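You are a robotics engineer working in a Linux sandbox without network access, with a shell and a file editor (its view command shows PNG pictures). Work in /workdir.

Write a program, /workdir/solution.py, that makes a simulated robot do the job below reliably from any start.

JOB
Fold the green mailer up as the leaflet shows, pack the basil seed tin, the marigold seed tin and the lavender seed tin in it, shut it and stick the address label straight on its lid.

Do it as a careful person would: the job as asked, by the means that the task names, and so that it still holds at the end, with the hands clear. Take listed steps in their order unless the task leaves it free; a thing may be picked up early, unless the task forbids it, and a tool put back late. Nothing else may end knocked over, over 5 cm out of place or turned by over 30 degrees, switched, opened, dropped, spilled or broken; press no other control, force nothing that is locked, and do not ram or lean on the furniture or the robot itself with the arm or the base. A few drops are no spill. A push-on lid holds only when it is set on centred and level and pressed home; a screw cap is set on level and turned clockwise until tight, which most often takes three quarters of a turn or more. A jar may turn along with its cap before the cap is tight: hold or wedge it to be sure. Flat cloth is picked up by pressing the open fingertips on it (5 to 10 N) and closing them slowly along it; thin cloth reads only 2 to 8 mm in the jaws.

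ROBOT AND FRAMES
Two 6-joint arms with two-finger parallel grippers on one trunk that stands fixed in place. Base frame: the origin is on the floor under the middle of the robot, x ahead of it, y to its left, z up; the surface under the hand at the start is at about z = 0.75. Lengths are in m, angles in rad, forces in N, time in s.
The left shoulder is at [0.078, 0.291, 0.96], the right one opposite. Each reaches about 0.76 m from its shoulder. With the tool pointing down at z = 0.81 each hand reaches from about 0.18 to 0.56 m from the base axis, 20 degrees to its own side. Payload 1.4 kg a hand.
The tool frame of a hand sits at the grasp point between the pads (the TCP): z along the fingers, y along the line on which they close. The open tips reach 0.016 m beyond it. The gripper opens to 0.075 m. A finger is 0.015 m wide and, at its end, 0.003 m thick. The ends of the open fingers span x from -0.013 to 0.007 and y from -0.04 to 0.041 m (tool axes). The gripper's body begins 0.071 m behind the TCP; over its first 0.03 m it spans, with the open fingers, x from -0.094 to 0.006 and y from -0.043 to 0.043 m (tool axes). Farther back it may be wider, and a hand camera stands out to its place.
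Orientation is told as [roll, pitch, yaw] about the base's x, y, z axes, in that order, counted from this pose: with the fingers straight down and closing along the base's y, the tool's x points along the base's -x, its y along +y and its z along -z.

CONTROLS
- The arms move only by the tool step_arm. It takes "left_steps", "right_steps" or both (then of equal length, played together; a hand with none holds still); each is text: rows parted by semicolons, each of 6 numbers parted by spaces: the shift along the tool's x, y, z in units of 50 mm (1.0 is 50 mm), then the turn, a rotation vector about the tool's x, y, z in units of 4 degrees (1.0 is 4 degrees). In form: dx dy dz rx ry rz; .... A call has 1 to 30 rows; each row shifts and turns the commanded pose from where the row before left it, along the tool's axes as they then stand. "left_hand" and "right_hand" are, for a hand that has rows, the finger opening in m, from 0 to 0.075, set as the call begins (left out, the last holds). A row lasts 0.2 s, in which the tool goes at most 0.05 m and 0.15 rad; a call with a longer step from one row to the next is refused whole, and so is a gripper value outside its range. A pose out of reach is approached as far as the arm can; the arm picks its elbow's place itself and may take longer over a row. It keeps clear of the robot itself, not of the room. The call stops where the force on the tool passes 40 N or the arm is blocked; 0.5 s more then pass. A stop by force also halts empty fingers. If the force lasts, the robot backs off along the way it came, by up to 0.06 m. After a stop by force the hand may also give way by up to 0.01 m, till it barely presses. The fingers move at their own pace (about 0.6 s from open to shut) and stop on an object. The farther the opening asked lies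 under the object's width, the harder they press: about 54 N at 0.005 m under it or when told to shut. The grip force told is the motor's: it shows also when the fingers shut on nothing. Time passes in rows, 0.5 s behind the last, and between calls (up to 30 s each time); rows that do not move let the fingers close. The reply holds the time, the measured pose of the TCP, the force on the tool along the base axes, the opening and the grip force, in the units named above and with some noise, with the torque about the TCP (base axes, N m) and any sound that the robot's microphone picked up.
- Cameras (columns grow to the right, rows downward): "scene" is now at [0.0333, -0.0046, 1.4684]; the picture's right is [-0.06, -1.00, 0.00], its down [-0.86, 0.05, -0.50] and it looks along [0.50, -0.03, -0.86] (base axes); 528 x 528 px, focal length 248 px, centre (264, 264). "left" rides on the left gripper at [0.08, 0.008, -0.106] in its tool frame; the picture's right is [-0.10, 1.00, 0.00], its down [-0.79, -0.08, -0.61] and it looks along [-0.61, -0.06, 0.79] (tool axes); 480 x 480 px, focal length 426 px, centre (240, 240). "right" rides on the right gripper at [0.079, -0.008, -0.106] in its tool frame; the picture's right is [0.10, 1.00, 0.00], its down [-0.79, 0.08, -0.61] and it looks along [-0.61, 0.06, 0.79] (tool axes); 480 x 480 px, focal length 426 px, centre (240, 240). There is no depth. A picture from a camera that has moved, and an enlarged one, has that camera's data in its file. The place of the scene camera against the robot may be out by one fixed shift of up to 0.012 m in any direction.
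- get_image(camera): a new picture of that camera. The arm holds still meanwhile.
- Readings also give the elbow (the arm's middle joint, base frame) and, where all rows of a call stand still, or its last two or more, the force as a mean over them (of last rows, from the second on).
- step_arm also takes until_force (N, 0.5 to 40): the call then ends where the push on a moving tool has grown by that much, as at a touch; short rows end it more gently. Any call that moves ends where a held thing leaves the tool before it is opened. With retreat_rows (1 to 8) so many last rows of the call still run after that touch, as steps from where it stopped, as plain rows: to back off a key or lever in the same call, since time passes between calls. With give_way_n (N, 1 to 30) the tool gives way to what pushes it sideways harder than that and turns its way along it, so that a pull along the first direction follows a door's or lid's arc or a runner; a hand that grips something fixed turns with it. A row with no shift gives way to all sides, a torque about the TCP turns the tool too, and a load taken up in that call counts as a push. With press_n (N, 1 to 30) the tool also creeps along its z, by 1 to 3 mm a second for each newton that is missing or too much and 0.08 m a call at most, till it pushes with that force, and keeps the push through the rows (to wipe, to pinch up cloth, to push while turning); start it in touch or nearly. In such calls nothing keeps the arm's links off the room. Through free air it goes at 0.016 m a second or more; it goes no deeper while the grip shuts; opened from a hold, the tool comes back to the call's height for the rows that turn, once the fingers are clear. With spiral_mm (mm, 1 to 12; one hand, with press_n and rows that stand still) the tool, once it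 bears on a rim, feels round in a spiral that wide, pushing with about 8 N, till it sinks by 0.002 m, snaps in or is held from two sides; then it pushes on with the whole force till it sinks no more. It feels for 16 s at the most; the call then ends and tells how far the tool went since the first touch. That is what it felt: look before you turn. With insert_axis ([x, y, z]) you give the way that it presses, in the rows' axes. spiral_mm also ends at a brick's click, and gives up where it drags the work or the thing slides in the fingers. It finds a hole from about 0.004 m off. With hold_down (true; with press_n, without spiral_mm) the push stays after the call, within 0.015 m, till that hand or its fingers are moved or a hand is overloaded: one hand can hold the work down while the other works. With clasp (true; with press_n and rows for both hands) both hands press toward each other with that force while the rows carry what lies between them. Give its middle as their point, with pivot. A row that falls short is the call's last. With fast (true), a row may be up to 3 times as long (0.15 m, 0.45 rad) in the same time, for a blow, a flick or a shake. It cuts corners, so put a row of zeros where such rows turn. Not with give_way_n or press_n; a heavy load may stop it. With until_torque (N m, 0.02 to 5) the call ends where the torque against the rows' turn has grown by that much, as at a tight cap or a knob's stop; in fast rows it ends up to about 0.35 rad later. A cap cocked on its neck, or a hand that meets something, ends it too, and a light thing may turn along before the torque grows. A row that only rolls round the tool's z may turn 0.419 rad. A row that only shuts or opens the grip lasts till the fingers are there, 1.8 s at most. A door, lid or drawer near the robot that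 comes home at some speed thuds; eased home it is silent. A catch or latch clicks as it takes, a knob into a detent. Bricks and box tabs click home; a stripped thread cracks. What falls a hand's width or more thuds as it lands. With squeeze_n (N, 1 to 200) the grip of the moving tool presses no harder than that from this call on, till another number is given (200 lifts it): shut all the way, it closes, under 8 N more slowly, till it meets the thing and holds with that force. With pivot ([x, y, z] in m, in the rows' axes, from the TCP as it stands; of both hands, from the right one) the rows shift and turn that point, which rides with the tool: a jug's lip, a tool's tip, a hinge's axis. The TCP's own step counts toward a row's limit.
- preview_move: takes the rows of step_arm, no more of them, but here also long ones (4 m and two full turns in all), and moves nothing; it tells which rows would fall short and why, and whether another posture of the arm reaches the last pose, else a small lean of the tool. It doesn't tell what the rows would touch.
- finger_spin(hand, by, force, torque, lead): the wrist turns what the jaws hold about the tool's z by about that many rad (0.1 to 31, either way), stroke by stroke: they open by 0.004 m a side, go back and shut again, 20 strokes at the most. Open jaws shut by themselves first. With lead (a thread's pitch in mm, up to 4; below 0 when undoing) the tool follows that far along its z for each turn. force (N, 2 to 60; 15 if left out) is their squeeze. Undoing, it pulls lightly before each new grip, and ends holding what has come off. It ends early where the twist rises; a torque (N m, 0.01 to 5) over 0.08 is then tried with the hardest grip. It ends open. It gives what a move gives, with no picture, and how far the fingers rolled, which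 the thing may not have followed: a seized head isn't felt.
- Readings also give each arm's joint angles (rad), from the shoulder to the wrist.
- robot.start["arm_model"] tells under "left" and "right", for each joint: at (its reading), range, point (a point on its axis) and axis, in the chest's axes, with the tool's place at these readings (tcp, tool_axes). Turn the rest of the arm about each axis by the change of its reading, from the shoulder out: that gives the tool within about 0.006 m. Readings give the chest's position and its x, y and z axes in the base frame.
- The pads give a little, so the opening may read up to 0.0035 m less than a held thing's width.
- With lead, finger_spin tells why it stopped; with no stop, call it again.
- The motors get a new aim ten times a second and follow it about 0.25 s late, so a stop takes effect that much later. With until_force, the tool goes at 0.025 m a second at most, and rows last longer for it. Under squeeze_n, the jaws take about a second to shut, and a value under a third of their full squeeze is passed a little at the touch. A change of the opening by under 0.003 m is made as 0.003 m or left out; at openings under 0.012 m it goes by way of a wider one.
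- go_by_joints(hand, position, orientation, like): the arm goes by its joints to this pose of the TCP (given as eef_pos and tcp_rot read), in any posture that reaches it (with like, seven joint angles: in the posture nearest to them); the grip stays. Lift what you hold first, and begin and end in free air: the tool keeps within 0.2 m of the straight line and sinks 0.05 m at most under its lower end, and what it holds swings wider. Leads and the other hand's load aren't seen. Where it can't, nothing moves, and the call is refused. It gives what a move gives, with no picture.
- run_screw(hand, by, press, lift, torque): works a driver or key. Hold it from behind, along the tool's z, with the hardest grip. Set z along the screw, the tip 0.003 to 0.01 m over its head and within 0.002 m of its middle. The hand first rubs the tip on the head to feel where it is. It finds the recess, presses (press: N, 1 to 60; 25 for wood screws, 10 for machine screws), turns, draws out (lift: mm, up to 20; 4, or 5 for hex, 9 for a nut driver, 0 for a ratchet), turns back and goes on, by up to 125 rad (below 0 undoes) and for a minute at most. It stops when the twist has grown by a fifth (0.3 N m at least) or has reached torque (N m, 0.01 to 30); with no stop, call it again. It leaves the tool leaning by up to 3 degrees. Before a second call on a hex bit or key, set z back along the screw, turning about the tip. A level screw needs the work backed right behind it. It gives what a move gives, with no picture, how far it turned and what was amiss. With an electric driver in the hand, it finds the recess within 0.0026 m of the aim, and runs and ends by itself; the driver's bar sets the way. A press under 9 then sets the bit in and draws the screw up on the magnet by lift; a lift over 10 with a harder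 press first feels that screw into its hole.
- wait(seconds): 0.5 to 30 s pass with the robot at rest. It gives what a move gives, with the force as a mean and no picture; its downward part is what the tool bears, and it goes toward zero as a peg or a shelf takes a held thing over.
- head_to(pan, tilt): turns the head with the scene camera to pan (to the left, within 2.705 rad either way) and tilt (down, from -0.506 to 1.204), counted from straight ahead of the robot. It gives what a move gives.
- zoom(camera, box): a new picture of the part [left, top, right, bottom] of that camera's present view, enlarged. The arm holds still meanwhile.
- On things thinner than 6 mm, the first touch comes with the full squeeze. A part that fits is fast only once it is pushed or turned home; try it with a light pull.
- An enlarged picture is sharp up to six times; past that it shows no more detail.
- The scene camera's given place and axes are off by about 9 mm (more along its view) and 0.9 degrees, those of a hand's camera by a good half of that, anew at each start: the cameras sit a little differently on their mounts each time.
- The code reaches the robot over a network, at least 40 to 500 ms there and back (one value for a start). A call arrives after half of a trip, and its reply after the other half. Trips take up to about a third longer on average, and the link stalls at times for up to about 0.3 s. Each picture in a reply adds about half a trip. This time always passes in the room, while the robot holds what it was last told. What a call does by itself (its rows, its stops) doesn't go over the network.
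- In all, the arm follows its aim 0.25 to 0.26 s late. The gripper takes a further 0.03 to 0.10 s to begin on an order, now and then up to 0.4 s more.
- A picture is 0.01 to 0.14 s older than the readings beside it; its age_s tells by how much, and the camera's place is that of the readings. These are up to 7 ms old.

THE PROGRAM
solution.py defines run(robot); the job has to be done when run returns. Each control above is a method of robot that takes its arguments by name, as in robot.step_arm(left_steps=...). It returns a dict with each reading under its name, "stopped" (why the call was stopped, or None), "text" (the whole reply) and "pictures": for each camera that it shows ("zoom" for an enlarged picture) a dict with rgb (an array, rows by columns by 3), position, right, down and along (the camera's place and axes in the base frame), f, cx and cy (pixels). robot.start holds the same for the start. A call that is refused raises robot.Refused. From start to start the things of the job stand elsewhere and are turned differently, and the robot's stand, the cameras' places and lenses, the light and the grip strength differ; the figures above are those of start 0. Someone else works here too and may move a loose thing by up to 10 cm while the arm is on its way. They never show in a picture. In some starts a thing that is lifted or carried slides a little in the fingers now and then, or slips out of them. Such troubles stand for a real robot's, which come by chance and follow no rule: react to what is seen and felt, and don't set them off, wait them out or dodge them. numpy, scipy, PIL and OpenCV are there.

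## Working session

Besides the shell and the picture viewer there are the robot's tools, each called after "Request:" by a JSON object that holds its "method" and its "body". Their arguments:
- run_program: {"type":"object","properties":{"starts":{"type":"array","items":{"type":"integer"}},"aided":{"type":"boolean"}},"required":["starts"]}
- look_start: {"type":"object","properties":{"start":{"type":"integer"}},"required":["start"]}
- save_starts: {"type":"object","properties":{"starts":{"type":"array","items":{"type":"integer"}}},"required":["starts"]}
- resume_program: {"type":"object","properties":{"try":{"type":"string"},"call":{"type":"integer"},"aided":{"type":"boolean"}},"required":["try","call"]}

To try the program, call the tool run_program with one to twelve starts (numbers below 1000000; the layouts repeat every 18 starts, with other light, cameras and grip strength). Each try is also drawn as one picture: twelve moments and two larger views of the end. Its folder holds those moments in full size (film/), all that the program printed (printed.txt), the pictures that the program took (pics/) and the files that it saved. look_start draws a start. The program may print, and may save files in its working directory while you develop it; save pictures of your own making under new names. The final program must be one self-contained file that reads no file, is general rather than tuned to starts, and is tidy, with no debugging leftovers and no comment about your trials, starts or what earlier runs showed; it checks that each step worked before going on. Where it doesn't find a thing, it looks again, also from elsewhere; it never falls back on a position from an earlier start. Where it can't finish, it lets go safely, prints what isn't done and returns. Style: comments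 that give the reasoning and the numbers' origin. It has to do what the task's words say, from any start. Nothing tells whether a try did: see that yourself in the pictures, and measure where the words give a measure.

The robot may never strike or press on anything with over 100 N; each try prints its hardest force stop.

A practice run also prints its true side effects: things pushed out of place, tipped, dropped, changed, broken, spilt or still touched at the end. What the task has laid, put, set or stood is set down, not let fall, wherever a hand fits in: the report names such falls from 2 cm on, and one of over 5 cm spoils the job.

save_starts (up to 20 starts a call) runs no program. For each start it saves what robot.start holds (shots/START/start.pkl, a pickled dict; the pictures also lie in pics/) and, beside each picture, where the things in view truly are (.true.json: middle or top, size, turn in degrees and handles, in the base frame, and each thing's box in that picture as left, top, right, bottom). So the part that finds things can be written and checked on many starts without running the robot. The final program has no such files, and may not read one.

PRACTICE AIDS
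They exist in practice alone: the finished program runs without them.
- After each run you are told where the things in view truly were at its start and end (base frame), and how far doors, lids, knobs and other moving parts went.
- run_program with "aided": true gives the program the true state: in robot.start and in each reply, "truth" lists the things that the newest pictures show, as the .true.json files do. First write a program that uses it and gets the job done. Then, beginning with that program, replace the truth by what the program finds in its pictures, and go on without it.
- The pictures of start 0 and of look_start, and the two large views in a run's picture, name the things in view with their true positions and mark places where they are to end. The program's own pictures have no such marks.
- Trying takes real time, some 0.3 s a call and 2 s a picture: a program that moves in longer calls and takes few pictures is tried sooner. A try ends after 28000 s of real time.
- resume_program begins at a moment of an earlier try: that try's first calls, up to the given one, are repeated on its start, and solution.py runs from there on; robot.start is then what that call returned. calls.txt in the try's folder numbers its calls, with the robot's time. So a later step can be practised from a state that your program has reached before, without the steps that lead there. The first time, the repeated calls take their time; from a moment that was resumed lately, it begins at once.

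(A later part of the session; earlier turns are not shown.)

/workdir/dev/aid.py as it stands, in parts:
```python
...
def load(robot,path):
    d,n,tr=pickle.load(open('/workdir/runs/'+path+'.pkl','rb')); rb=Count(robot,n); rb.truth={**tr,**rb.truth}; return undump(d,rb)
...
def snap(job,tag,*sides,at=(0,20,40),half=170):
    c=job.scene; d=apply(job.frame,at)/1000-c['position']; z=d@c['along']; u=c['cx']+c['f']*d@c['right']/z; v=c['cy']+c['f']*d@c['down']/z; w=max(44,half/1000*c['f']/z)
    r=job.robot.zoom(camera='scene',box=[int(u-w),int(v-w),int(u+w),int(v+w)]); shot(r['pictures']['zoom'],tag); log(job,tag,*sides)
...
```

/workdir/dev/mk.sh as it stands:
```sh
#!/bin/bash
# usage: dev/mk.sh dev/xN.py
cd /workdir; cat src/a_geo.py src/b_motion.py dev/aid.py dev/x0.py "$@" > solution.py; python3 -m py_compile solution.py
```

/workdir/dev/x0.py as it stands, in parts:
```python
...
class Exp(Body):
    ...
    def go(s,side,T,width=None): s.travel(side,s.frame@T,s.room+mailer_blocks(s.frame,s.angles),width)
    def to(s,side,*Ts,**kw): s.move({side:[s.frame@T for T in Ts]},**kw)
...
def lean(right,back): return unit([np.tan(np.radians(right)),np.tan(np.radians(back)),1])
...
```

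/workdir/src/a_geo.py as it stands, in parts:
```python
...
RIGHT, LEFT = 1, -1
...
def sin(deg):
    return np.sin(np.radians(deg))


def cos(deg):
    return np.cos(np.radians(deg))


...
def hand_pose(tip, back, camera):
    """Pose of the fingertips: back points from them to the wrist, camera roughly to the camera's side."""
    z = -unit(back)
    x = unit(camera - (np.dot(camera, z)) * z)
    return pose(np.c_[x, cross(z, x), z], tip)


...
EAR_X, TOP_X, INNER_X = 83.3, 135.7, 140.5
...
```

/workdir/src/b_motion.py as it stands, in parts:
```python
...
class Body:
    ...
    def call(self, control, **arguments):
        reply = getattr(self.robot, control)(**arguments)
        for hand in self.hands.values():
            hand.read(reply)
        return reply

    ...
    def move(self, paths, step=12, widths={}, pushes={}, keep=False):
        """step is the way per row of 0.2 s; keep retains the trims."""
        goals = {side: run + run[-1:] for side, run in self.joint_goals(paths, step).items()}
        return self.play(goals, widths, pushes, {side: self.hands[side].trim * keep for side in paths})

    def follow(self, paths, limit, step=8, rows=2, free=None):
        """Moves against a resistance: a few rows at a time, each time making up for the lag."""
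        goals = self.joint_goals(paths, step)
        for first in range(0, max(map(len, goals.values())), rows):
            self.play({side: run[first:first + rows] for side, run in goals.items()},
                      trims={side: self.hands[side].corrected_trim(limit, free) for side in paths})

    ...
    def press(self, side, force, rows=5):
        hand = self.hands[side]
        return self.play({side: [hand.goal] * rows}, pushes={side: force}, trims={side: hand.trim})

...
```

```bash
cd /workdir && ls runs | tail -5 && ls runs/028_start3 && ls view pics | head -60 && cat dev/chk.py && ls shots/3 shots/3/*
```

```text
024_start3
025_start3
026_start3
027_start3
028_start3
calls.txt
film
film.png
m0.png
m1.png
pics
printed.txt
s4.pkl
s5.pkl
solution.py
pics:

view:
a.png
all0.png
all1.png
b.png
rect.png
# offline geometry checks (dev only)
import sys,pickle,json; sys.path.insert(0,'/workdir/src')
from a_geo import *
_st=pickle.load(open('/workdir/shots/3/start.pkl','rb'))
ARMS={s:Arm(_st,s) for s in(1,-1)}
def boxv(x,y,z): return np.array([(a,b,c) for a in x for b in y for c in z],float)
def cyl(a,b,r,n=10):
    a,b=np.array(a,float),np.array(b,float); d=unit(b-a); u=unit(cross(d,[.3,.5,.8])); v=cross(d,u)
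    t=np.arange(n)*2*np.pi/n; c=r*(np.outer(np.cos(t),u)+np.outer(np.sin(t),v)); return np.vstack([a+c,b+c])
HN=['f-0','f-1','f-2','f+0','f+1','f+2','rail','body','motor','stalk','cam','j5','j4','link','fore','upper']
def hand_parts(w,side):
    o=[]; sg=-side
    for s in(-1,1):
        def sec(z,x0,t): return [(x,s*(w/2+y),z) for x in(6,x0) for y in(0,t)]
        o+=[np.array(sec(0,-5.5,2)+sec(-28,-30,6.5)),np.array(sec(-28,-30,6.5)+sec(-54,-52,16.7)),np.array(sec(-54,-52,16.7)+sec(-66,-95,22)+sec(-78,-95,27))]
    b=max(45,w/2+32)
    return o+[boxv((-95,6),(-b,b),(-78,-92)),boxv((-95,6),(-45,45),(-92,-107)),cyl((-44,0,-107),(-44,0,-160),29),boxv((-20,80),(sg*8-6,sg*8+6),(-130,-142)),boxv((72,100),(sg*8-14,sg*8+14),(-118,-152))]
def arm_parts(side,q,w,arm=None):
    T,P,A=(arm or ARMS[side]).chain(q); T=T@TIP
    o=[apply(T,v) for v in hand_parts(w,side)]
    c5=P[4]+A[4]*((P[5]-P[4])@A[4])
    o+=[cyl(c5-A[4]*30,c5+A[4]*70,32),cyl(P[3]-A[3]*36,P[3]+A[3]*36,34),cyl(P[3],P[4],30),cyl(P[2],P[3],38),cyl(P[1],P[2],38)]
    return dict(zip(HN,o))
def box_parts(B,ang):
    ps=panel_poses(ang); return {str(n):apply(B@ps[n],np.vstack([v[3]+Z,v[3]-Z])) for n,v in PANELS.items()}
def gjk(A,B):
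    v=A.mean(0)-B.mean(0); lo=0
    for _ in range(80):
        w=A[np.argmin(A@v)]-B[np.argmax(B@v)]; n=np.linalg.norm(v)
        if n<.05: break
        lo=max(lo,w@v/n)
        if n-lo<.3: break
        d=w-v; v=v+d*np.clip(-v@d/(d@d),0,1)
    return lo
def dist(P1,P2,cut=50):
    best=(cut,None,None); b2={j:(b.min(0),b.max(0)) for j,b in P2.items()}
    for i,a in P1.items():
        lo,hi=a.min(0),a.max(0)
        for j,b in P2.items():
            if np.linalg.norm(np.maximum(0,np.maximum(lo-b2[j][1],b2[j][0]-hi)))>=best[0]: continue
            d=gjk(a,b)
            if d<best[0]: best=(round(float(d),1),i,j)
    return best
# layouts: mailer x,y,yaw ; tray x,y ; label x,y
LAY={}
TR={0:(450,290),2:(450,290),4:(390,130),5:(450,150),6:(510,335),8:(565,330),12:(495,195),14:(395,190),15:(395,190)}
LB={6:(524,-320),8:(574,-320)}
for s in range(18):
    d={}
    for c in('scene','left','right'):
        for t in json.load(open(f'/workdir/shots/{s}/pics/000_{c}.true.json'))['things']: d[t['name']]=t
    m=d['green mailer']; g=lambda n:tuple(np.array(d[n]['centre'][:2])*1000)
    LAY[s]=dict(box=(*g('green mailer'),m['yaw']+90),tray=g('seed tin tray') if 'seed tin tray' in d else TR[s],label=g('address label') if 'address label' in d else LB[s])
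    LAY[s]['edge']=LAY[s]['label'][0]-215
def env_parts(L):
    tx,ty=L['tray']; lx,ly=L['label']; e=L['edge']
    return dict(table=boxv((e,1200),(-1200,1200),(720,750)),tray=boxv((tx-88,tx+88),(ty-88,ty+88),(750,791)),feeder=boxv((lx-23,lx+95),(ly-60,ly+60),(750,825)),label=boxv((lx-48,lx),(ly-30,ly+30),(822,826)),
        leaflet=np.vstack([boxv((e+415,e+418),(ly+130,ly+570),(750,751)),boxv((e+500,e+503),(ly+130,ly+570),(1040,1041))]),pole=cyl((0,0,0),(0,0,1400),42))
def draw(groups,ctr,views=('top','front','right'),S=1.0,N=500,B=None):
    ims=[]; R=np.eye(3) if B is None else B[:3,:3]@turn(Z,90)[:3,:3]
    for v in views:
        M=np.array({'top':([0,-1,0],[-1,0,0],[0,0,1]),'front':([0,-1,0],[0,0,-1],[-1,0,0]),'right':([1,0,0],[0,0,-1],[0,-1,0])}[v],float)@R.T
        im=np.full((N,N,3),255,np.uint8); parts=[(p,c) for g,c in groups for p in g.values()]
        for p,col in sorted(parts,key=lambda a:(a[0]@M[2]).mean()):
            uv=((p-ctr)@M[:2].T*S+N/2).astype(np.int32); hl=cv2.convexHull(uv); ov=im.copy(); cv2.fillPoly(ov,[hl],col); im=cv2.addWeighted(ov,.5,im,.5,0); cv2.polylines(im,[hl],True,(0,0,0))
        ims.append(im)
    return np.hstack(ims)
if __name__=='__main__':
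    a=ARMS[1]; rng=np.random.default_rng(0); e=0
    for i in range(200):
        q=rng.uniform([-1,0,.6,-1,.5,-2],[1,1.2,2.5,1.4,2.6,2]); q2,room=a.closed_form(a.chain(q)[0]@TIP)
        if room>0: e=max(e,np.abs(q-q2).max())
    print(e,a.wrist,a.upper,a.fore,a.knuckle,a.foot,a.shoulder)
    import time; t=time.time(); [a.closed_form(a.tool) for i in range(1000)]; print(time.time()-t); T=a.tip(q*0+[0,.5,1.5,1,1.5,0]); t=time.time(); [a.solve(T) for i in range(100)]; print(time.time()-t)
    for s in LAY: print(s,{k:np.round(v).tolist() for k,v in LAY[s].items()})
shots/3/start.pkl

shots/3:
pics
start.pkl

shots/3/pics:
000_left.json
000_left.png
000_left.true.json
000_right.json
000_right.png
000_right.true.json
000_scene.json
000_scene.png
000_scene.true.json
```

View /workdir/start0/pics/000_scene.png

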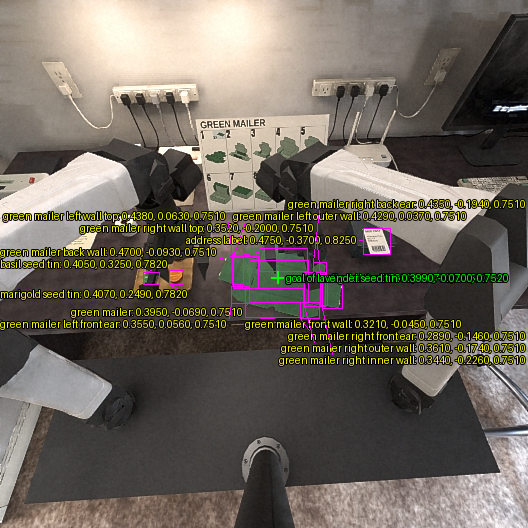

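View /workdir/runs/028_start3/m0.png

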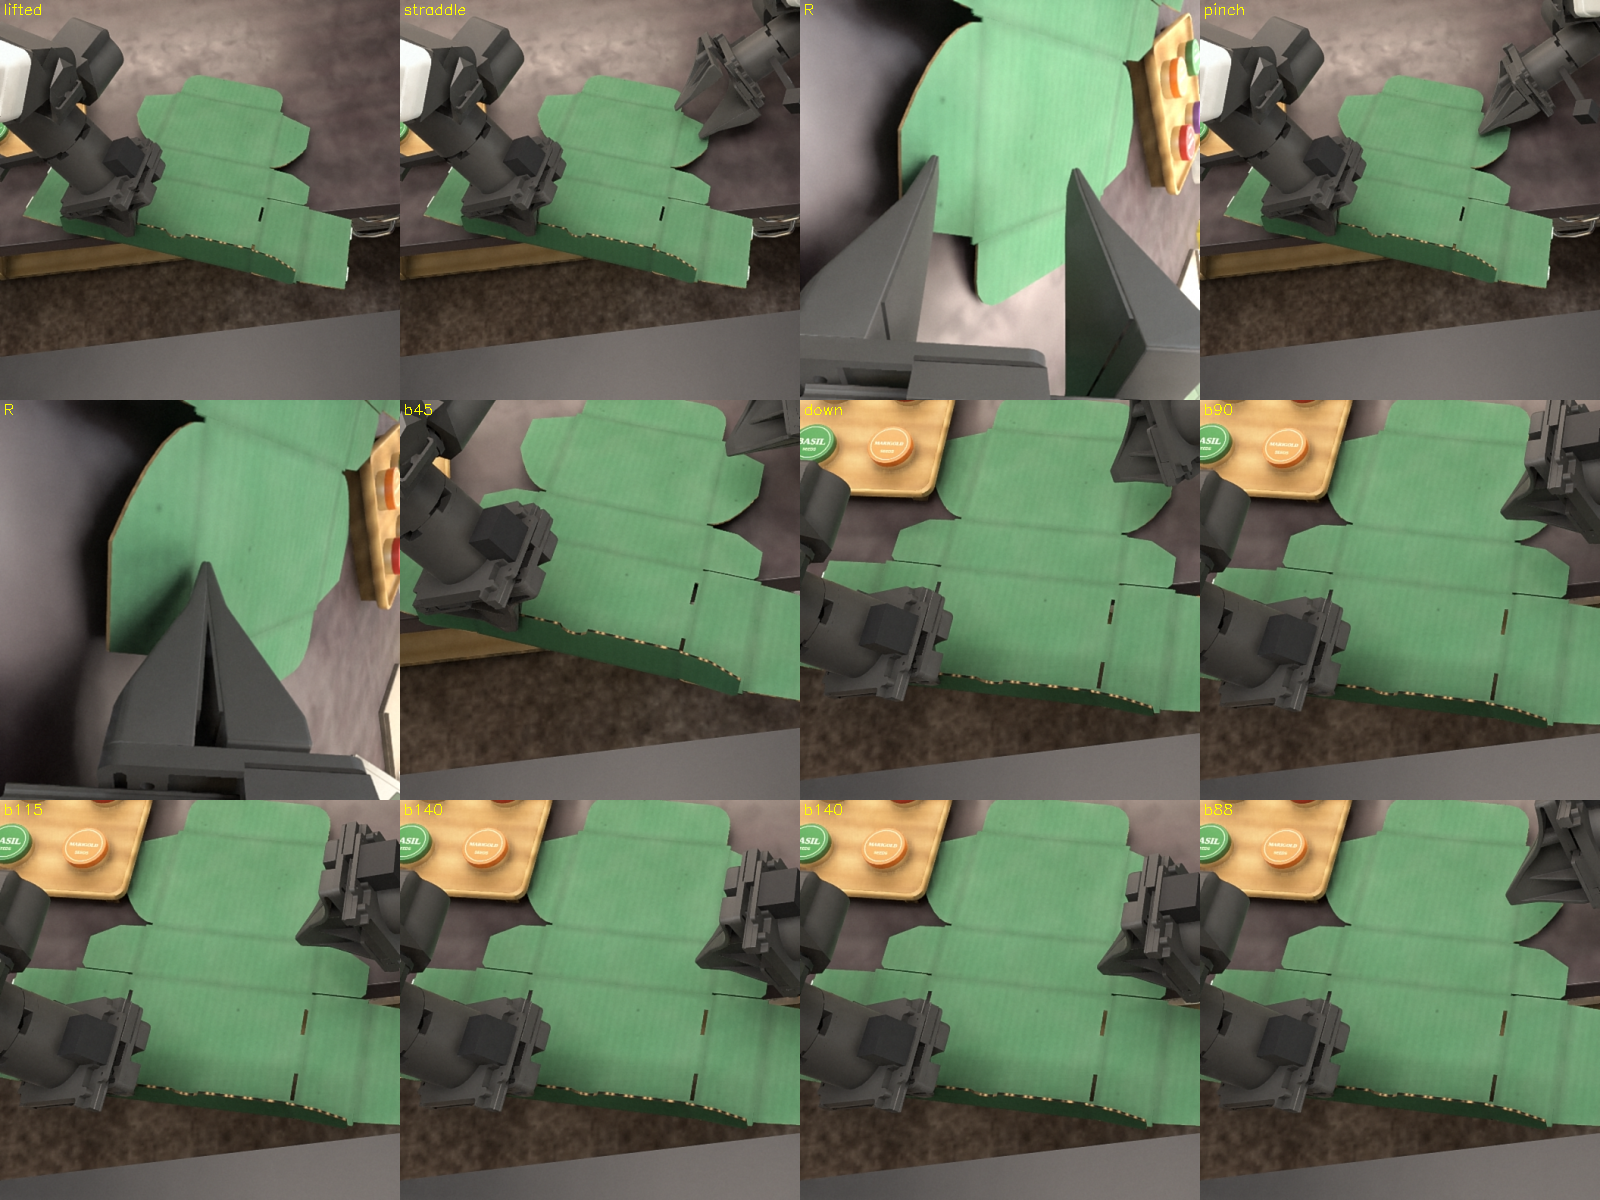

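```bash
cd /workdir && ls runs; ls runs/00[1-4]*/ runs/00[1-4]*/pics | head -120; cat runs/028_start3/printed.txt; cat shots/3/pics/000_scene.true.json | python3 -c "
import json,sys
d=json.load(sys.stdin)
for t in d['things']: print(t)
print([k for k in d])"
```

```text
002_start3
003_start3
004_start3
005_start3
006_start16
006_start3
007_start3
008_start3
009_start3
010_start3
011_start3
012_start3
013_start3
014_start3
015_start16
015_start3
016_start16
017_start3
018_start3
019_start3
020_start3
021_start3
022_start3
023_start3
024_start3
025_start3
026_start3
027_start3
028_start3
runs/002_start3/:
calls.txt
film
film.png
pics
printed.txt
solution.py

runs/002_start3/pics:
000_left.json
000_left.png
000_right.json
000_right.png
000_scene.json
000_scene.png
001_zoom.json
001_zoom.png
002_zoom.json
002_zoom.png
003_zoom.json
003_zoom.png
004_zoom.json
004_zoom.png
005_zoom.json
005_zoom.png
006_zoom.json
006_zoom.png
007_zoom.json
007_zoom.png
008_zoom.json
008_zoom.png

runs/003_start3/:
calls.txt
film
film.png
pics
printed.txt
solution.py

runs/003_start3/pics:
000_left.json
000_left.png
000_right.json
000_right.png
000_scene.json
000_scene.png
014_left.json
014_left.png

runs/004_start3/:
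calls.txt
film
film.png
pics
printed.txt
solution.py

runs/004_start3/pics:
000_left.json
000_left.png
000_right.json
000_right.png
000_scene.json
000_scene.png
105_left.json
105_left.png
109_left.json
109_left.png
112_left.json
112_left.png
114_left.json
114_left.png
115_right.json
115_right.png
   frame [294.  18. -19.] score 0.87
lifted L p=[-50 -40 102] lag=[0 0 0] rot=0 F=[ 0 -1 -1] w=1.4 | Rfe=-4 back=2 front=85 Lfe=-4 | box [-4 12 60] yaw -20 tilt 16
[-3.5243728   4.45903148 -0.20620395]
straddle R p=[ 85 175  41] lag=[ -4  -8 -11] rot=1 F=[ 6 -2  9] w=53.6 | Rfe=-4 back=2 front=84 Lfe=-4 lid=2 | box [-3 12 61] yaw -20 tilt 16
pinch R p=[ 77 168  25] lag=[ 4 -1  5] rot=1 F=[ 2 -1  3] w=0.0 | Rfe=-4 back=2 front=84 Lfe=-4 lid=2 | box [-3 12 61] yaw -20 tilt 16
   frame [296. 134. -11.] score 0.90
b45 L p=[-50 -47  81] lag=[0 1 0] rot=0 F=[ 0  2 -2] w=1.4 R p=[ 82 144  98] lag=[0 0 0] rot=0 F=[0 2 1] w=0.0 | Rfe=-4 back=2 front=86 Lfe=-4 lid=2 | box [-4  6 42] yaw -19 tilt 12
down L p=[-49 -62  25] lag=[-1  7  3] rot=2 F=[ 1 -1  2] w=1.4 R p=[ 82 114  86] lag=[1 1 2] rot=1 F=[ 0  1 -1] w=0.0 | Rfe=-4 back=-2 front=92 Lfe=-4 | box [ 4 -5  1] yaw -13 tilt 3
SAVED s4 call 91 t=135
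b90 L p=[-53 -71  19] lag=[ 3 15  9] rot=3 F=[2 1 2] w=1.4 R p=[ 83  64 108] lag=[ 1 -2 -3] rot=0 F=[-2  1 -2] w=0.0 | Rfe=-4 back=-3 front=97 Lfe=-4 | box [ -1 -13  -3] yaw -13 tilt 7
b115 L p=[-53 -71  19] lag=[ 3 15  9] rot=3 F=[1 0 2] w=1.4 R p=[ 82  42 102] lag=[ 2  0 -1] rot=0 F=[-2  2  0] w=0.0 | Rfe=-4 back=-3 front=97 Lfe=-4 | box [ -1 -13  -3] yaw -13 tilt 7
b140 L p=[-53 -71  19] lag=[ 3 15  9] rot=3 F=[1 1 1] w=1.4 R p=[83 26 88] lag=[ 0 -2  0] rot=0 F=[0 1 1] w=0.0 | Rfe=-4 back=-3 front=97 Lfe=-4 | box [ -1 -13  -3] yaw -13 tilt 7
b140 L p=[-54 -72  18] lag=[ 4 16 10] rot=3 F=[1 0 1] w=1.4 R p=[85 22 86] lag=[-1  2  1] rot=1 F=[ 0 -1  0] w=0.0 | Rfe=-4 back=-3 front=97 Lfe=-4 | box [ -2 -14  -3] yaw -13 tilt 7
b88 L p=[-54 -72  18] lag=[ 4 16 10] rot=3 F=[1 0 1] w=1.4 R p=[85 85 99] lag=[-1 -1  2] rot=1 F=[ 2 -2  1] w=0.0 | Rfe=-4 back=-3 front=97 Lfe=-4 | box [ -2 -14  -3] yaw -13 tilt 7
off L p=[-54 -72  18] lag=[ 4 17 10] rot=3 F=[1 0 2] w=1.4 R p=[129  94 117] lag=[ 0 -3  0] rot=1 F=[ 0  3 -1] w=40.0 | Rfe=-4 back=-3 front=97 Lfe=-4 | box [ -2 -14  -3] yaw -13 tilt 7
SAVED s5 call 114 t=166
{'name': 'green mailer', 'centre': [0.461, -0.066, 0.751], 'size': [0.171, 0.107, 0.002], 'yaw': -93.0, 'tilt': 0, 'foot_top_z': [0.75, 0.752], 'box': [246, 258, 290, 283]}
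{'name': 'basil seed tin', 'centre': [0.474, 0.274, 0.782], 'size': [0.042, 0.042, 0.017], 'yaw': -87.0, 'tilt': 0, 'foot_top_z': [0.774, 0.791], 'box': [174, 266, 186, 278]}
{'name': 'green mailer inside', 'top': [0.465, -0.066, 0.752], 'size': [0.132, 0.081], 'yaw': -93.0}
{'name': 'marigold seed tin', 'centre': [0.478, 0.198, 0.782], 'size': [0.042, 0.042, 0.017], 'yaw': -87.0, 'tilt': 0, 'foot_top_z': [0.774, 0.791], 'box': [194, 264, 205, 275]}
{'name': 'lavender seed tin', 'centre': [0.55, 0.278, 0.782], 'size': [0.042, 0.042, 0.017], 'yaw': -87.0, 'tilt': 0, 'foot_top_z': [0.774, 0.791], 'box': [175, 251, 186, 261]}
{'name': 'address label', 'centre': [0.524, -0.42, 0.825], 'size': [0.06, 0.095, 0.0], 'yaw': -90.0, 'tilt': 0, 'foot_top_z': [0.824, 0.826], 'box': [342, 229, 364, 249]}
{'name': 'label feeder', 'centre': [0.56, -0.42, 0.787], 'size': [0.12, 0.118, 0.075], 'yaw': -90.0, 'tilt': 0, 'foot_top_z': [0.75, 0.825], 'box': [328, 221, 368, 253]}
{'name': 'green mailer right inner wall', 'centre': [0.453, -0.231, 0.751], 'handles': [[0.452, -0.248, 0.751]], 'moves': 'turns', 'axis': [-1.0, 0.05, 0.0], 'pivot': [0.454, -0.206, 0.751], 'now': 0.0, 'shut_open': [90.0, 0.0], 'box': [300, 258, 316, 279]}
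{'name': 'green mailer right front ear', 'centre': [0.379, -0.168, 0.751], 'handles': [[0.382, -0.187, 0.751]], 'moves': 'turns', 'axis': [-1.0, 0.05, 0.0], 'pivot': [0.378, -0.145, 0.751], 'now': -0.0, 'shut_open': [90.0, 0.0], 'box': [289, 280, 303, 292]}
{'name': 'green mailer right wall top', 'centre': [0.454, -0.204, 0.751], 'moves': 'turns', 'axis': [-1.0, 0.05, 0.0], 'pivot': [0.454, -0.201, 0.751], 'now': 0.0, 'shut_open': [90.0, 0.0]}
{'name': 'seed tin tray', 'centre': [0.514, 0.238, 0.765], 'size': [0.17, 0.17, 0.031], 'yaw': -87.0, 'tilt': 0, 'foot_top_z': [0.75, 0.781], 'box': [167, 244, 212, 286]}
{'name': 'green mailer right outer wall', 'centre': [0.455, -0.177, 0.751], 'moves': 'turns', 'axis': [-1.0, 0.05, 0.0], 'pivot': [0.457, -0.152, 0.751], 'now': -0.0, 'shut_open': [90.0, 0.0], 'box': [287, 257, 303, 281]}
{'name': 'tomato seed tin', 'centre': [0.554, 0.202, 0.782], 'size': [0.042, 0.042, 0.017], 'yaw': -87.0, 'tilt': 0, 'foot_top_z': [0.774, 0.791], 'box': [194, 248, 205, 259]}
{'name': 'green mailer right back ear', 'centre': [0.532, -0.176, 0.751], 'handles': [[0.528, -0.194, 0.751]], 'moves': 'turns', 'axis': [-1.0, 0.05, 0.0], 'pivot': [0.536, -0.153, 0.751], 'now': 0.0, 'shut_open': [90.0, 0.0], 'box': [285, 249, 297, 258]}
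['time_s', 'things']
```

```bash
cd /workdir && python3 - <<'E'
import cv2,numpy as np
ims=[cv2.resize(cv2.imread(f'runs/002_start3/pics/00{i}_zoom.png'),(450,450)) for i in range(1,9)]
cv2.imwrite('view/a.png',np.vstack([np.hstack(ims[:4]),np.hstack(ims[4:])]))
print(cv2.imread('runs/002_start3/pics/001_zoom.png').shape)
E
cat runs/002_start3/solution.py | head -30; cat dev/flat.py dev/errfit.py
```

```text
(528, 528, 3)
import numpy as np
def run(robot):
    r=robot.zoom(camera='scene',box=[215,135,335,235])
    print(r['text']); print({k:v for k,v in r['pictures']['zoom'].items() if k!='rgb'}, r['pictures']['zoom']['rgb'].shape)
    for b in ([220,150,275,195],[270,145,330,195],[220,185,280,230],[270,185,330,230],[210,210,325,305],[160,235,225,295],[320,205,375,260]):
        r=robot.zoom(camera='scene',box=b)
    print(r['truth'])
import sys; sys.path.insert(0,'dev')
from kin import *
import cv2
from scipy.optimize import least_squares
from scipy.ndimage import map_coordinates
HALF=np.array([(10.6,-103),(83.3,-103),(83.3,-101.7),(107.8,-100),(132.3,-85.7),(132.3,-59),(128.5,-55.2),None or (135.4,-54),(135.4,-51.8),(188.5,-48.3),(188.5,48.3),(135.4,51.8),(135.4,54),(128.5,55.4),(132.3,59.5),(132.3,86.7),(107.8,100.3),(83.3,102.2),(77.5,104.5),(88.5,109.5),(99.5,119.5),(109.5,134),(119.1,149.8),(119.1,189.4),(77.5,204.7),(77.5,208),(73.3,208),(73.3,233),(71,242),(64,250),(53,253.3),(0,253.3)])/1000
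def outline(H=HALF,step=.004):
    P=np.vstack([H,H[-2::-1]*[-1,1]]); pts=[];nr=[];sid=[]
    for i,(a,b) in enumerate(zip(P[:-1],P[1:])):
        L=np.linalg.norm(b-a)
        if L<.012: continue
        n=int(L/step); t=(b-a)/L
        for k in range(n): pts.append(a+(b-a)*(k+.5)/n*.9+.05*(b-a)); nr.append([t[1],-t[0]]); sid.append(i)
    return np.c_[pts,np.full(len(pts),.002)],np.c_[nr,np.zeros(len(pts))],np.array(sid)
def camT(c): return T_(Rot.from_matrix(np.c_[c['right'],c['down'],c['along']]).as_matrix(),c['position'])
def pj(c,T,P):
    d=(P-T[:3,3])@T[:3,:3]; return np.stack([c['cx']+c['f']*d[:,0]/d[:,2],c['cy']+c['f']*d[:,1]/d[:,2]],-1)-.5
def green(rgb):
    a=cv2.GaussianBlur(rgb.astype(np.float32),(0,0),.7); return a[...,1]-.5*(a[...,0]+a[...,2]),(a[...,1]-np.maximum(a[...,0],a[...,2]))/(a[...,1]+15)
def fitcam(c,B,H=HALF,T=None):
    P,N,sid=outline(H); P=P@B[:3,:3].T+B[:3,3]; N=N@B[:3,:3].T
    g,gn=green(c['rgb']); T=camT(c) if T is None else T; h,w=g.shape
    m=(gn>.1).astype(np.uint8); m=cv2.morphologyEx(m,cv2.MORPH_OPEN,np.ones((3,3)))
    mf=cv2.GaussianBlur(m.astype(np.float32),(0,0),1)
    for rad in (45,45,30,20,12,8,5,3,3):
        uv=pj(c,T,P); n=pj(c,T,P+N*.001)-uv; t=pj(c,T,P+np.cross([0,0,1],N)*.001)-uv
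        n2=np.c_[t[:,1],-t[:,0]]; n2*=np.sign((n2*n).sum(1))[:,None]; n=n2/np.linalg.norm(n2,axis=1)[:,None]
        s=np.arange(-rad,rad+.01,.5); Q=uv[:,None]+s[None,:,None]*n[:,None]
        im=mf if rad>5 else g/30
        pr=map_coordinates(im,[Q[...,1],Q[...,0]],order=1,mode='nearest'); d=pr[:,:-2]-pr[:,2:]
        dd=d*np.exp(-.5*(s[1:-1]/rad/.8)**2); k=np.clip(dd.argmax(1),1,d.shape[1]-2); i=np.arange(len(k))
        a,b_,cc=d[i,k-1],d[i,k],d[i,k+1]; off=s[1:-1][k]+.5*np.clip(.5*(a-cc)/np.minimum(a-2*b_+cc,-1e-6),-1,1)
        E=uv+off[:,None]*n; ok=(b_>.15)&(E>4).all(1)&(E<w-5).all(1)
        if ok.sum()<20: return None
        ctr=P[ok].mean(0)
        def mk(x): return T_(rv(x[3:]),x[:3]+ctr-rv(x[3:])@ctr)@T
        def res(x): return ((pj(c,mk(x),P[ok])-E[ok])*n[ok]).sum(1)
        pw=(300,100) if rad>10 else (1,1)
        r=least_squares(lambda x:np.r_[res(x),x[:3]*pw[0],x[3:]*pw[1]],np.zeros(6),loss='cauchy',f_scale=max(.4,rad/5),x_scale=.01); e=res(r.x); T=mk(r.x)
    J=r.jac[:-6]; inl=np.abs(e)<1
    return dict(T=T,n=inl.sum(),N=ok.sum(),rms=np.sqrt(np.mean(e[inl]**2)),P=P[ok][inl],E=E[ok][inl],nrm=n[ok][inl],sid=sid[ok][inl],e=e[inl],scale=np.linalg.norm(pj(c,T,P+N*.001)-pj(c,T,P),axis=1)[ok][inl])
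if __name__=='__main__':
  for run,B in(('006_start3',T_(rv([0,0,np.radians(-92.9)]),[.461,-.066,.75])),('006_start16',T_(rv([0,0,np.radians(-85)]),[.442,-.103,.75]))):
    D=pickle.load(open(f'runs/{run}/data.pkl','rb')); out=[]; S={}
    np.set_printoptions(precision=1,suppress=True,linewidth=200)
    for i,d in enumerate(D):
        if d['kind']=='scene' and i>0: continue
        if run.endswith('16') and i>40: break
        f=fitcam(d['pic'],B)
        if f is None: print(i,'none'); continue
        C=camT(d['pic']); h=d['kind']; M=meas(d['r'],h) if h!='scene' else C; Tt=f['T']@inv(C)@M
        print(i,h,f['n'],f['N'],round(f['rms'],2),(Tt[:3,3]-M[:3,3])*1000,np.degrees(logR(Tt[:3,:3]@M[:3,:3].T)))
        if h!='scene':
            out.append(dict(h=h,fit=f,C=C,M=M,q=qof(d['r'],h),c={k:v for k,v in d['pic'].items() if k!='rgb'},r=d['r']))
            for s_,e,sc in zip(f['sid'],f['e'],f['scale']): S.setdefault(s_,[]).append(-e/sc)
    print({int(k):round(float(np.median(v)),2) for k,v in sorted(S.items())})
    pickle.dump(out,open(f'runs/{run}/fits.pkl','wb'))
import sys; sys.path.insert(0,'dev')
from flat import *
MODEL=pickle.load(open('/workdir/shots/3/start.pkl','rb'))['arm_model']
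np.set_printoptions(precision=1,suppress=True,linewidth=220)
def grav(k,q):
    T,P,A=k.chain(q); g=np.array([0,0,-9.81])
    # rough link masses
    pts=[(1,(P[1]+P[2])/2,1.4),(2,(P[2]+P[3])/2,1.0),(3,(P[3]+P[4])/2,.45),(4,P[5],.4),(5,P[5]+T[:3,2]*.04,.7)]
    return np.array([sum(m*np.cross(c-P[j],g)@A[j] for l,c,m in pts if l>=j) for j in range(6)])
def X(x): return T_(rv(x[3:]),x[:3])
if __name__=='__main__':
 for run in('006_start3','006_start16'):
  F=pickle.load(open(f'runs/{run}/fits.pkl','rb'))
  for h in('right','left'):
    k=Kin(MODEL[h],np.array([0,0,.96]))
    A=[f for f in F if f['h']==h]
    for i,f in enumerate(A):
        f['dir']=np.sign(f['q']-A[i-1]['q']) if i else np.zeros(6); f['g']=grav(k,f['q'])
    A=[f for f in A[1:] if f['fit']['n']>75]
    if len(A)<10: continue
    print(run,h,len(A),'model-vs-read',np.abs([(k.fk(f['q'])[:3,3]-f['M'][:3,3])*1000 for f in A]).max(0), (inv(A[0]['M'])@A[0]['C'])[:3,3]*1000,(inv(A[5]['M'])@A[5]['C'])[:3,3]*1000)
    for mode in('off','off+g','off+g+sg','off+g+dir','off+g+sg+dir'):
        def pred(x,f):
            dq=x[:6].copy()
            if '+g' in mode: dq+=x[12:18]*f['g']
            if 'sg' in mode: dq+=x[18:24]*np.tanh(f['g']/.05)
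            if 'dir' in mode: dq+=x[24:30]*f['dir']
            T=X(np.r_[x[30:32],0,0,0,0])@k.fk(f['q']+dq)@inv(k.fk(f['q']))@f['M']
            return T,T@inv(f['M'])@f['C']@X(x[6:12])
        def res(x,raw=False):
            o=[]
            for f in A:
                T,C=pred(x,f); Tt=f['fit']['T']@inv(C)@T
                o.append(np.r_[(Tt[:3,3]-T[:3,3])*1000,np.degrees(logR(Tt[:3,:3]@T[:3,:3].T))*4])
            o=np.array(o)
            return o if raw else np.r_[o.ravel(),x[:6]/.04,x[6:9]/.004,x[9:12]/.008,x[12:30]/.02,x[30:]/.0005]
        r=least_squares(res,np.zeros(32),x_scale=.01); x=r.x*1000; o=res(r.x,True)
        print(' ',mode,'rms',np.round(o.std(0),2).tolist(),'off',x[:6],'cam',x[6:12],'g',x[12:18],'sg',x[18:24],'dir',x[24:30])
```

View /workdir/view/a.png

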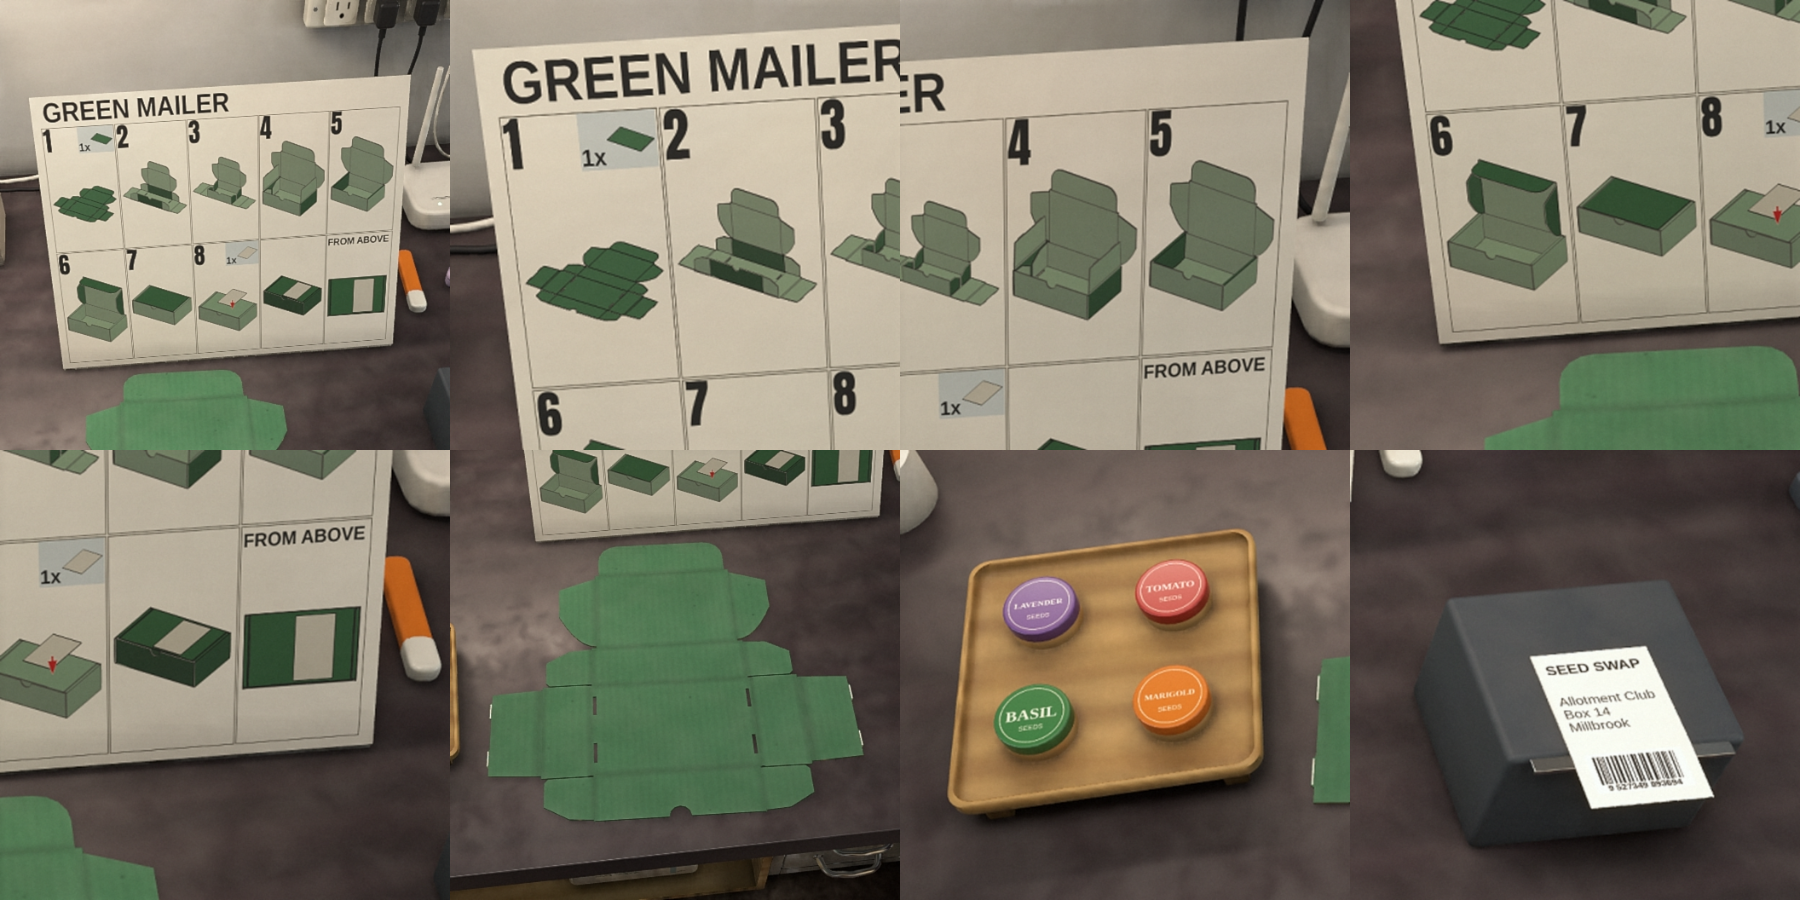

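```bash
cd /workdir && cat runs/022_start3/printed.txt; cat > dev/x5.py <<'E'
def run(robot):
    j=load(robot,'024_start3/s2'); j.press(LEFT,-5*Z)
    P=lambda x,y,z: hand_pose((x,y,z),lean(28,-8),X)
    def ear(a,r=33,z=28,off=6): return P(EAR_X+r*cos(a)+off*sin(a),-55+r*sin(a)-off*cos(a),z)
    j.go(RIGHT,P(116,-35,75),0); j.to(RIGHT,P(116,-38,28)); snap(j,'behind',RIGHT)
    for a in(-15,-35,-55):
        j.follow({RIGHT:[j.frame@ear(a,off=-6)]},limit=8); snap(j,'neg%d'%a,RIGHT)
    j.to(RIGHT,P(116,-45,28),P(116,-45,70)); snap(j,'free',RIGHT)
    j.to(RIGHT,P(110,-100,70),P(110,-100,28))
    def sweep_to(a0,a1): j.follow({RIGHT:[j.frame@ear(a) for a in np.linspace(a0,a1,int(abs(a1-a0)/12)+2)]},limit=6,rows=3)
    def back(a0,a1): j.move({RIGHT:[j.frame@ear(a) for a in np.linspace(a0,a1,int(abs(a1-a0)/12)+2)]})
    sweep_to(-30,115); snap(j,'115',RIGHT); back(115,30); snap(j,'rest',RIGHT)
    for w in(10,30,30):
        sweep_to(30,115); j.call('wait',seconds=w); snap(j,'115 dwell %d'%w,RIGHT); back(115,30); snap(j,'rest',RIGHT)
    j.call('wait',seconds=30); snap(j,'rest+30',RIGHT)
    sweep_to(30,160); snap(j,'160',RIGHT); back(160,50); snap(j,'rest',RIGHT)
    j.call('wait',seconds=30); snap(j,'rest+30',RIGHT)
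E
dev/mk.sh dev/x5.py
```

```text
hold L p=[3 4 9] lag=[-4  6 -4] rot=1 F=[0 1 9] w=69.8 |  | box [1 1 1] yaw -3 tilt 0
drag L p=[  0 -76  13] lag=[  0 -20  -8] rot=4 F=[1 4 6] w=69.5 |  | box [ -6 -60   1] yaw -2 tilt 0
dragged L p=[ -1 -88  36] lag=[0 3 4] rot=0 F=[ 0 -1 -2] w=69.8 |  | box [ -3 -65   1] yaw -2 tilt 0
under R p=[ 71 -86  -8] lag=[-3  4  4] rot=1 F=[ 1 -1  2] w=40.0 |  | box [1 1 1] yaw -2 tilt 0
arc45 R p=[ 68 -62  40] lag=[ 0 -2 -1] rot=0 F=[ 0 -4 -3] w=40.3 | front=57 | box [1 1 1] yaw -2 tilt 0
arc90 R p=[ 68 -37  49] lag=[0 0 0] rot=0 F=[ 0 -3  1] w=40.3 | front=94 | box [1 1 1] yaw -2 tilt 0
arc125 R p=[ 67 -14  43] lag=[0 0 0] rot=0 F=[ 1 -4  1] w=40.3 | front=130 | box [1 1 1] yaw -2 tilt 0
arc140 R p=[67 -7 38] lag=[ 0  0 -2] rot=0 F=[ 2 -7  5] w=40.0 | Rfe=-8 front=143 Lfe=-8 | box [1 1 1] yaw -2 tilt 0
set R p=[67 -6 37] lag=[ 1 -2 -1] rot=0 F=[ 0 -4  1] w=40.0 | Rfe=-16 front=145 Lfe=-16 | box [1 1 1] yaw -2 tilt 0
front done | Rfe=-4 front=86 Lfe=-4 | box [1 1 1] yaw -2 tilt 0
Traceback (most recent call last):
  File "solution.py", line 613, in run
    j.press(LEFT,0*Z); j.to(LEFT,H(70)); j.see('front done'); save(j,'s1')
                                                              ~~~~^^^^^^^^
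  File "solution.py", line 557, in save
    pickle.dump((dump(job),job.robot.n,job.robot.truth),open(name+'.pkl','wb')); print('SAVED',name,'call',job.robot.n,'t=%.0f'%job.robot.last['t'])
                                                                                                                                ~~~~~~~~~~~~~~^^^^^
KeyError: 't'
```

Request:
{"method": "resume_program", "body": {"try": "runs/024_start3", "call": 54, "aided": true}}

```text
start 3: the program ran to its end; ended at 278 s after 55 calls; force stops 0; side effects: sp mailer front is still touched; picture: runs/029_start3/film.png
truly, at the start (base frame, m): green mailer middle [0.461, -0.066, 0.751], turned -93.0 degrees; basil seed tin middle [0.474, 0.274, 0.782], turned -87.0 degrees; green mailer inside top [0.465, -0.066, 0.752], turned -93.0 degrees; marigold seed tin middle [0.478, 0.198, 0.782], turned -87.0 degrees; lavender seed tin middle [0.55, 0.278, 0.782], turned -87.0 degrees; address label middle [0.524, -0.42, 0.825], turned -90.0 degrees; label feeder middle [0.56, -0.42, 0.787], turned -90.0 degrees; green mailer right inner wall middle [0.453, -0.231, 0.751], turned to 0.0 degrees (shut 90.0, open 0.0); green mailer right front ear middle [0.379, -0.168, 0.751], turned to -0.0 degrees (shut 90.0, open 0.0); green mailer right wall top middle [0.454, -0.204, 0.751], turned to 0.0 degrees (shut 90.0, open 0.0); seed tin tray middle [0.514, 0.238, 0.765], turned -87.0 degrees; green mailer right outer wall middle [0.455, -0.177, 0.751], turned to -0.0 degrees (shut 90.0, open 0.0); tomato seed tin middle [0.554, 0.202, 0.782], turned -87.0 degrees; green mailer right back ear middle [0.532, -0.176, 0.751], turned to 0.0 degrees (shut 90.0, open 0.0)
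truly, at the end (base frame, m): green mailer middle [0.402, -0.062, 0.751], turned -92.0 degrees; basil seed tin middle [0.474, 0.274, 0.782], turned -87.0 degrees; green mailer inside top [0.406, -0.062, 0.752], turned -92.0 degrees; marigold seed tin middle [0.478, 0.198, 0.782], turned -87.0 degrees; lavender seed tin middle [0.55, 0.278, 0.782], turned -87.0 degrees; address label middle [0.524, -0.42, 0.825], turned -90.0 degrees; green mailer right front ear middle [0.366, -0.146, 0.776], turned to 84.6 degrees (shut 90.0, open 0.0); green mailer left front ear middle [0.349, 0.047, 0.774], turned to -4.5 degrees (shut 90.0, open 0.0); green mailer right outer wall middle [0.397, -0.172, 0.751], turned to 0.0 degrees (shut 90.0, open 0.0); green mailer right wall top middle [0.396, -0.2, 0.751], turned to -0.0 degrees (shut 90.0, open 0.0); green mailer front wall middle [0.346, -0.059, 0.776], turned to 86.1 degrees (shut 90.0, open 0.0); green mailer right inner wall middle [0.395, -0.227, 0.751], turned to -0.0 degrees (shut 90.0, open 0.0); green mailer left outer wall middle [0.406, 0.049, 0.751], turned to 0.0 degrees (shut 90.0, open 0.0); green mailer left wall top middle [0.407, 0.077, 0.751], turned to -0.0 degrees (shut 90.0, open 0.0); green mailer right back ear middle [0.474, -0.171, 0.751], turned to 0.0 degrees (shut 90.0, open 0.0); green mailer left inner wall middle [0.408, 0.103, 0.751], turned to -0.0 degrees (shut 90.0, open 0.0)
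truly, parts that move: green mailer right inner wall turns from 90 (shut) to 0 (open) degrees: 0 at the start, 0 to 0 on the way, -0 at the end; green mailer right front ear turns from 90 (shut) to 0 (open) degrees: -0 at the start, -56.3 to 159.9 on the way, 84.6 at the end; green mailer right wall top turns from 90 (shut) to 0 (open) degrees: 0 at the start, 0 to 0 on the way, -0 at the end; green mailer right outer wall turns from 90 (shut) to 0 (open) degrees: -0 at the start, -0 to -0 on the way, 0 at the end; green mailer right back ear turns from 90 (shut) to 0 (open) degrees: 0 at the start, 0 to 0 on the way, 0 at the end; green mailer back wall turns from 90 (shut) to 0 (open) degrees: -0 at the start, -0 to -0 on the way, -0 at the end; green mailer front wall turns from 90 (shut) to 0 (open) degrees: 0 at the start, 0 to 145 on the way, 86.1 at the end; green mailer left outer wall turns from 90 (shut) to 0 (open) degrees: -0 at the start, -0 to -0 on the way, 0 at the end
behind R p=[117 -42  26] lag=[-1  4  2] rot=1 F=[ 1 -1  2] w=0.0 | Rfe=-4 front=86 Lfe=-4 | box [0 5 1] yaw -2 tilt 0
neg-15 R p=[115 -53  30] lag=[ 2 -5 -2] rot=1 F=[0 2 0] w=0.0 | Rfe=-11 front=86 Lfe=-4 | box [0 5 1] yaw -2 tilt 0
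neg-35 R p=[113 -62  30] lag=[ 1 -8 -2] rot=2 F=[-2  3  0] w=0.0 | Rfe=-32 front=86 Lfe=-4 | box [0 5 1] yaw -3 tilt 0
neg-55 R p=[108 -75  30] lag=[ 0 -4 -2] rot=1 F=[ 0  3 -1] w=0.0 | Rfe=-56 front=86 Lfe=-4 | box [0 5 1] yaw -3 tilt 0
free R p=[119 -46  71] lag=[-3  0 -1] rot=1 F=[ 0 -1 -1] w=0.0 | Rfe=-26 front=86 Lfe=-4 | box [0 5 1] yaw -3 tilt 0
115 R p=[ 75 -21  29] lag=[ 0 -2 -1] rot=1 F=[ 1 -1  1] w=0.0 | Rfe=121 front=86 Lfe=-4 | box [0 5 1] yaw -2 tilt 0
rest R p=[115 -44  28] lag=[0 0 0] rot=0 F=[-1  1 -2] w=0.0 | Rfe=62 front=86 Lfe=-4 | box [0 5 1] yaw -2 tilt 0
115 dwell 10 R p=[ 74 -19  29] lag=[ 0 -3 -1] rot=0 F=[ 2 -1  0] w=0.0 | Rfe=121 front=86 Lfe=-4 | box [0 5 1] yaw -2 tilt 0
rest R p=[115 -44  28] lag=[0 0 0] rot=0 F=[-1  1 -1] w=0.0 | Rfe=71 front=86 Lfe=-4 | box [0 5 1] yaw -2 tilt 0
115 dwell 30 R p=[ 75 -20  29] lag=[ 0 -2 -1] rot=0 F=[ 0 -1  0] w=0.0 | Rfe=121 front=86 Lfe=-4 | box [0 5 1] yaw -2 tilt 0
rest R p=[115 -43  28] lag=[ 0 -1  0] rot=0 F=[-2  2 -1] w=0.0 | Rfe=71 front=86 Lfe=-4 | box [0 5 1] yaw -2 tilt 0
115 dwell 30 R p=[ 74 -20  29] lag=[ 0 -2 -1] rot=1 F=[ 1 -2  0] w=0.0 | Rfe=122 front=86 Lfe=-4 | box [0 5 1] yaw -2 tilt 0
rest R p=[116 -45  27] lag=[-1  1  1] rot=0 F=[-1  2 -1] w=0.0 | Rfe=72 front=86 Lfe=-4 | box [0 5 1] yaw -2 tilt 0
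rest+30 R p=[117 -45  27] lag=[-2  1  1] rot=0 F=[-1  1  0] w=0.0 | Rfe=72 front=86 Lfe=-4 | box [1 5 1] yaw -2 tilt 0
160 R p=[ 53 -35  30] lag=[ 1 -3 -2] rot=0 F=[-1  1 -1] w=0.0 | Rfe=159 front=86 Lfe=-4 | box [1 5 1] yaw -2 tilt 0
rest R p=[109 -32  28] lag=[ 0 -1  0] rot=0 F=[ 0  2 -1] w=0.0 | Rfe=85 front=86 Lfe=-4 | box [1 5 1] yaw -2 tilt 0
rest+30 R p=[110 -34  28] lag=[-1  1  0] rot=0 F=[-1  1  0] w=0.0 | Rfe=85 front=86 Lfe=-4 | box [1 5 1] yaw -2 tilt 0
```

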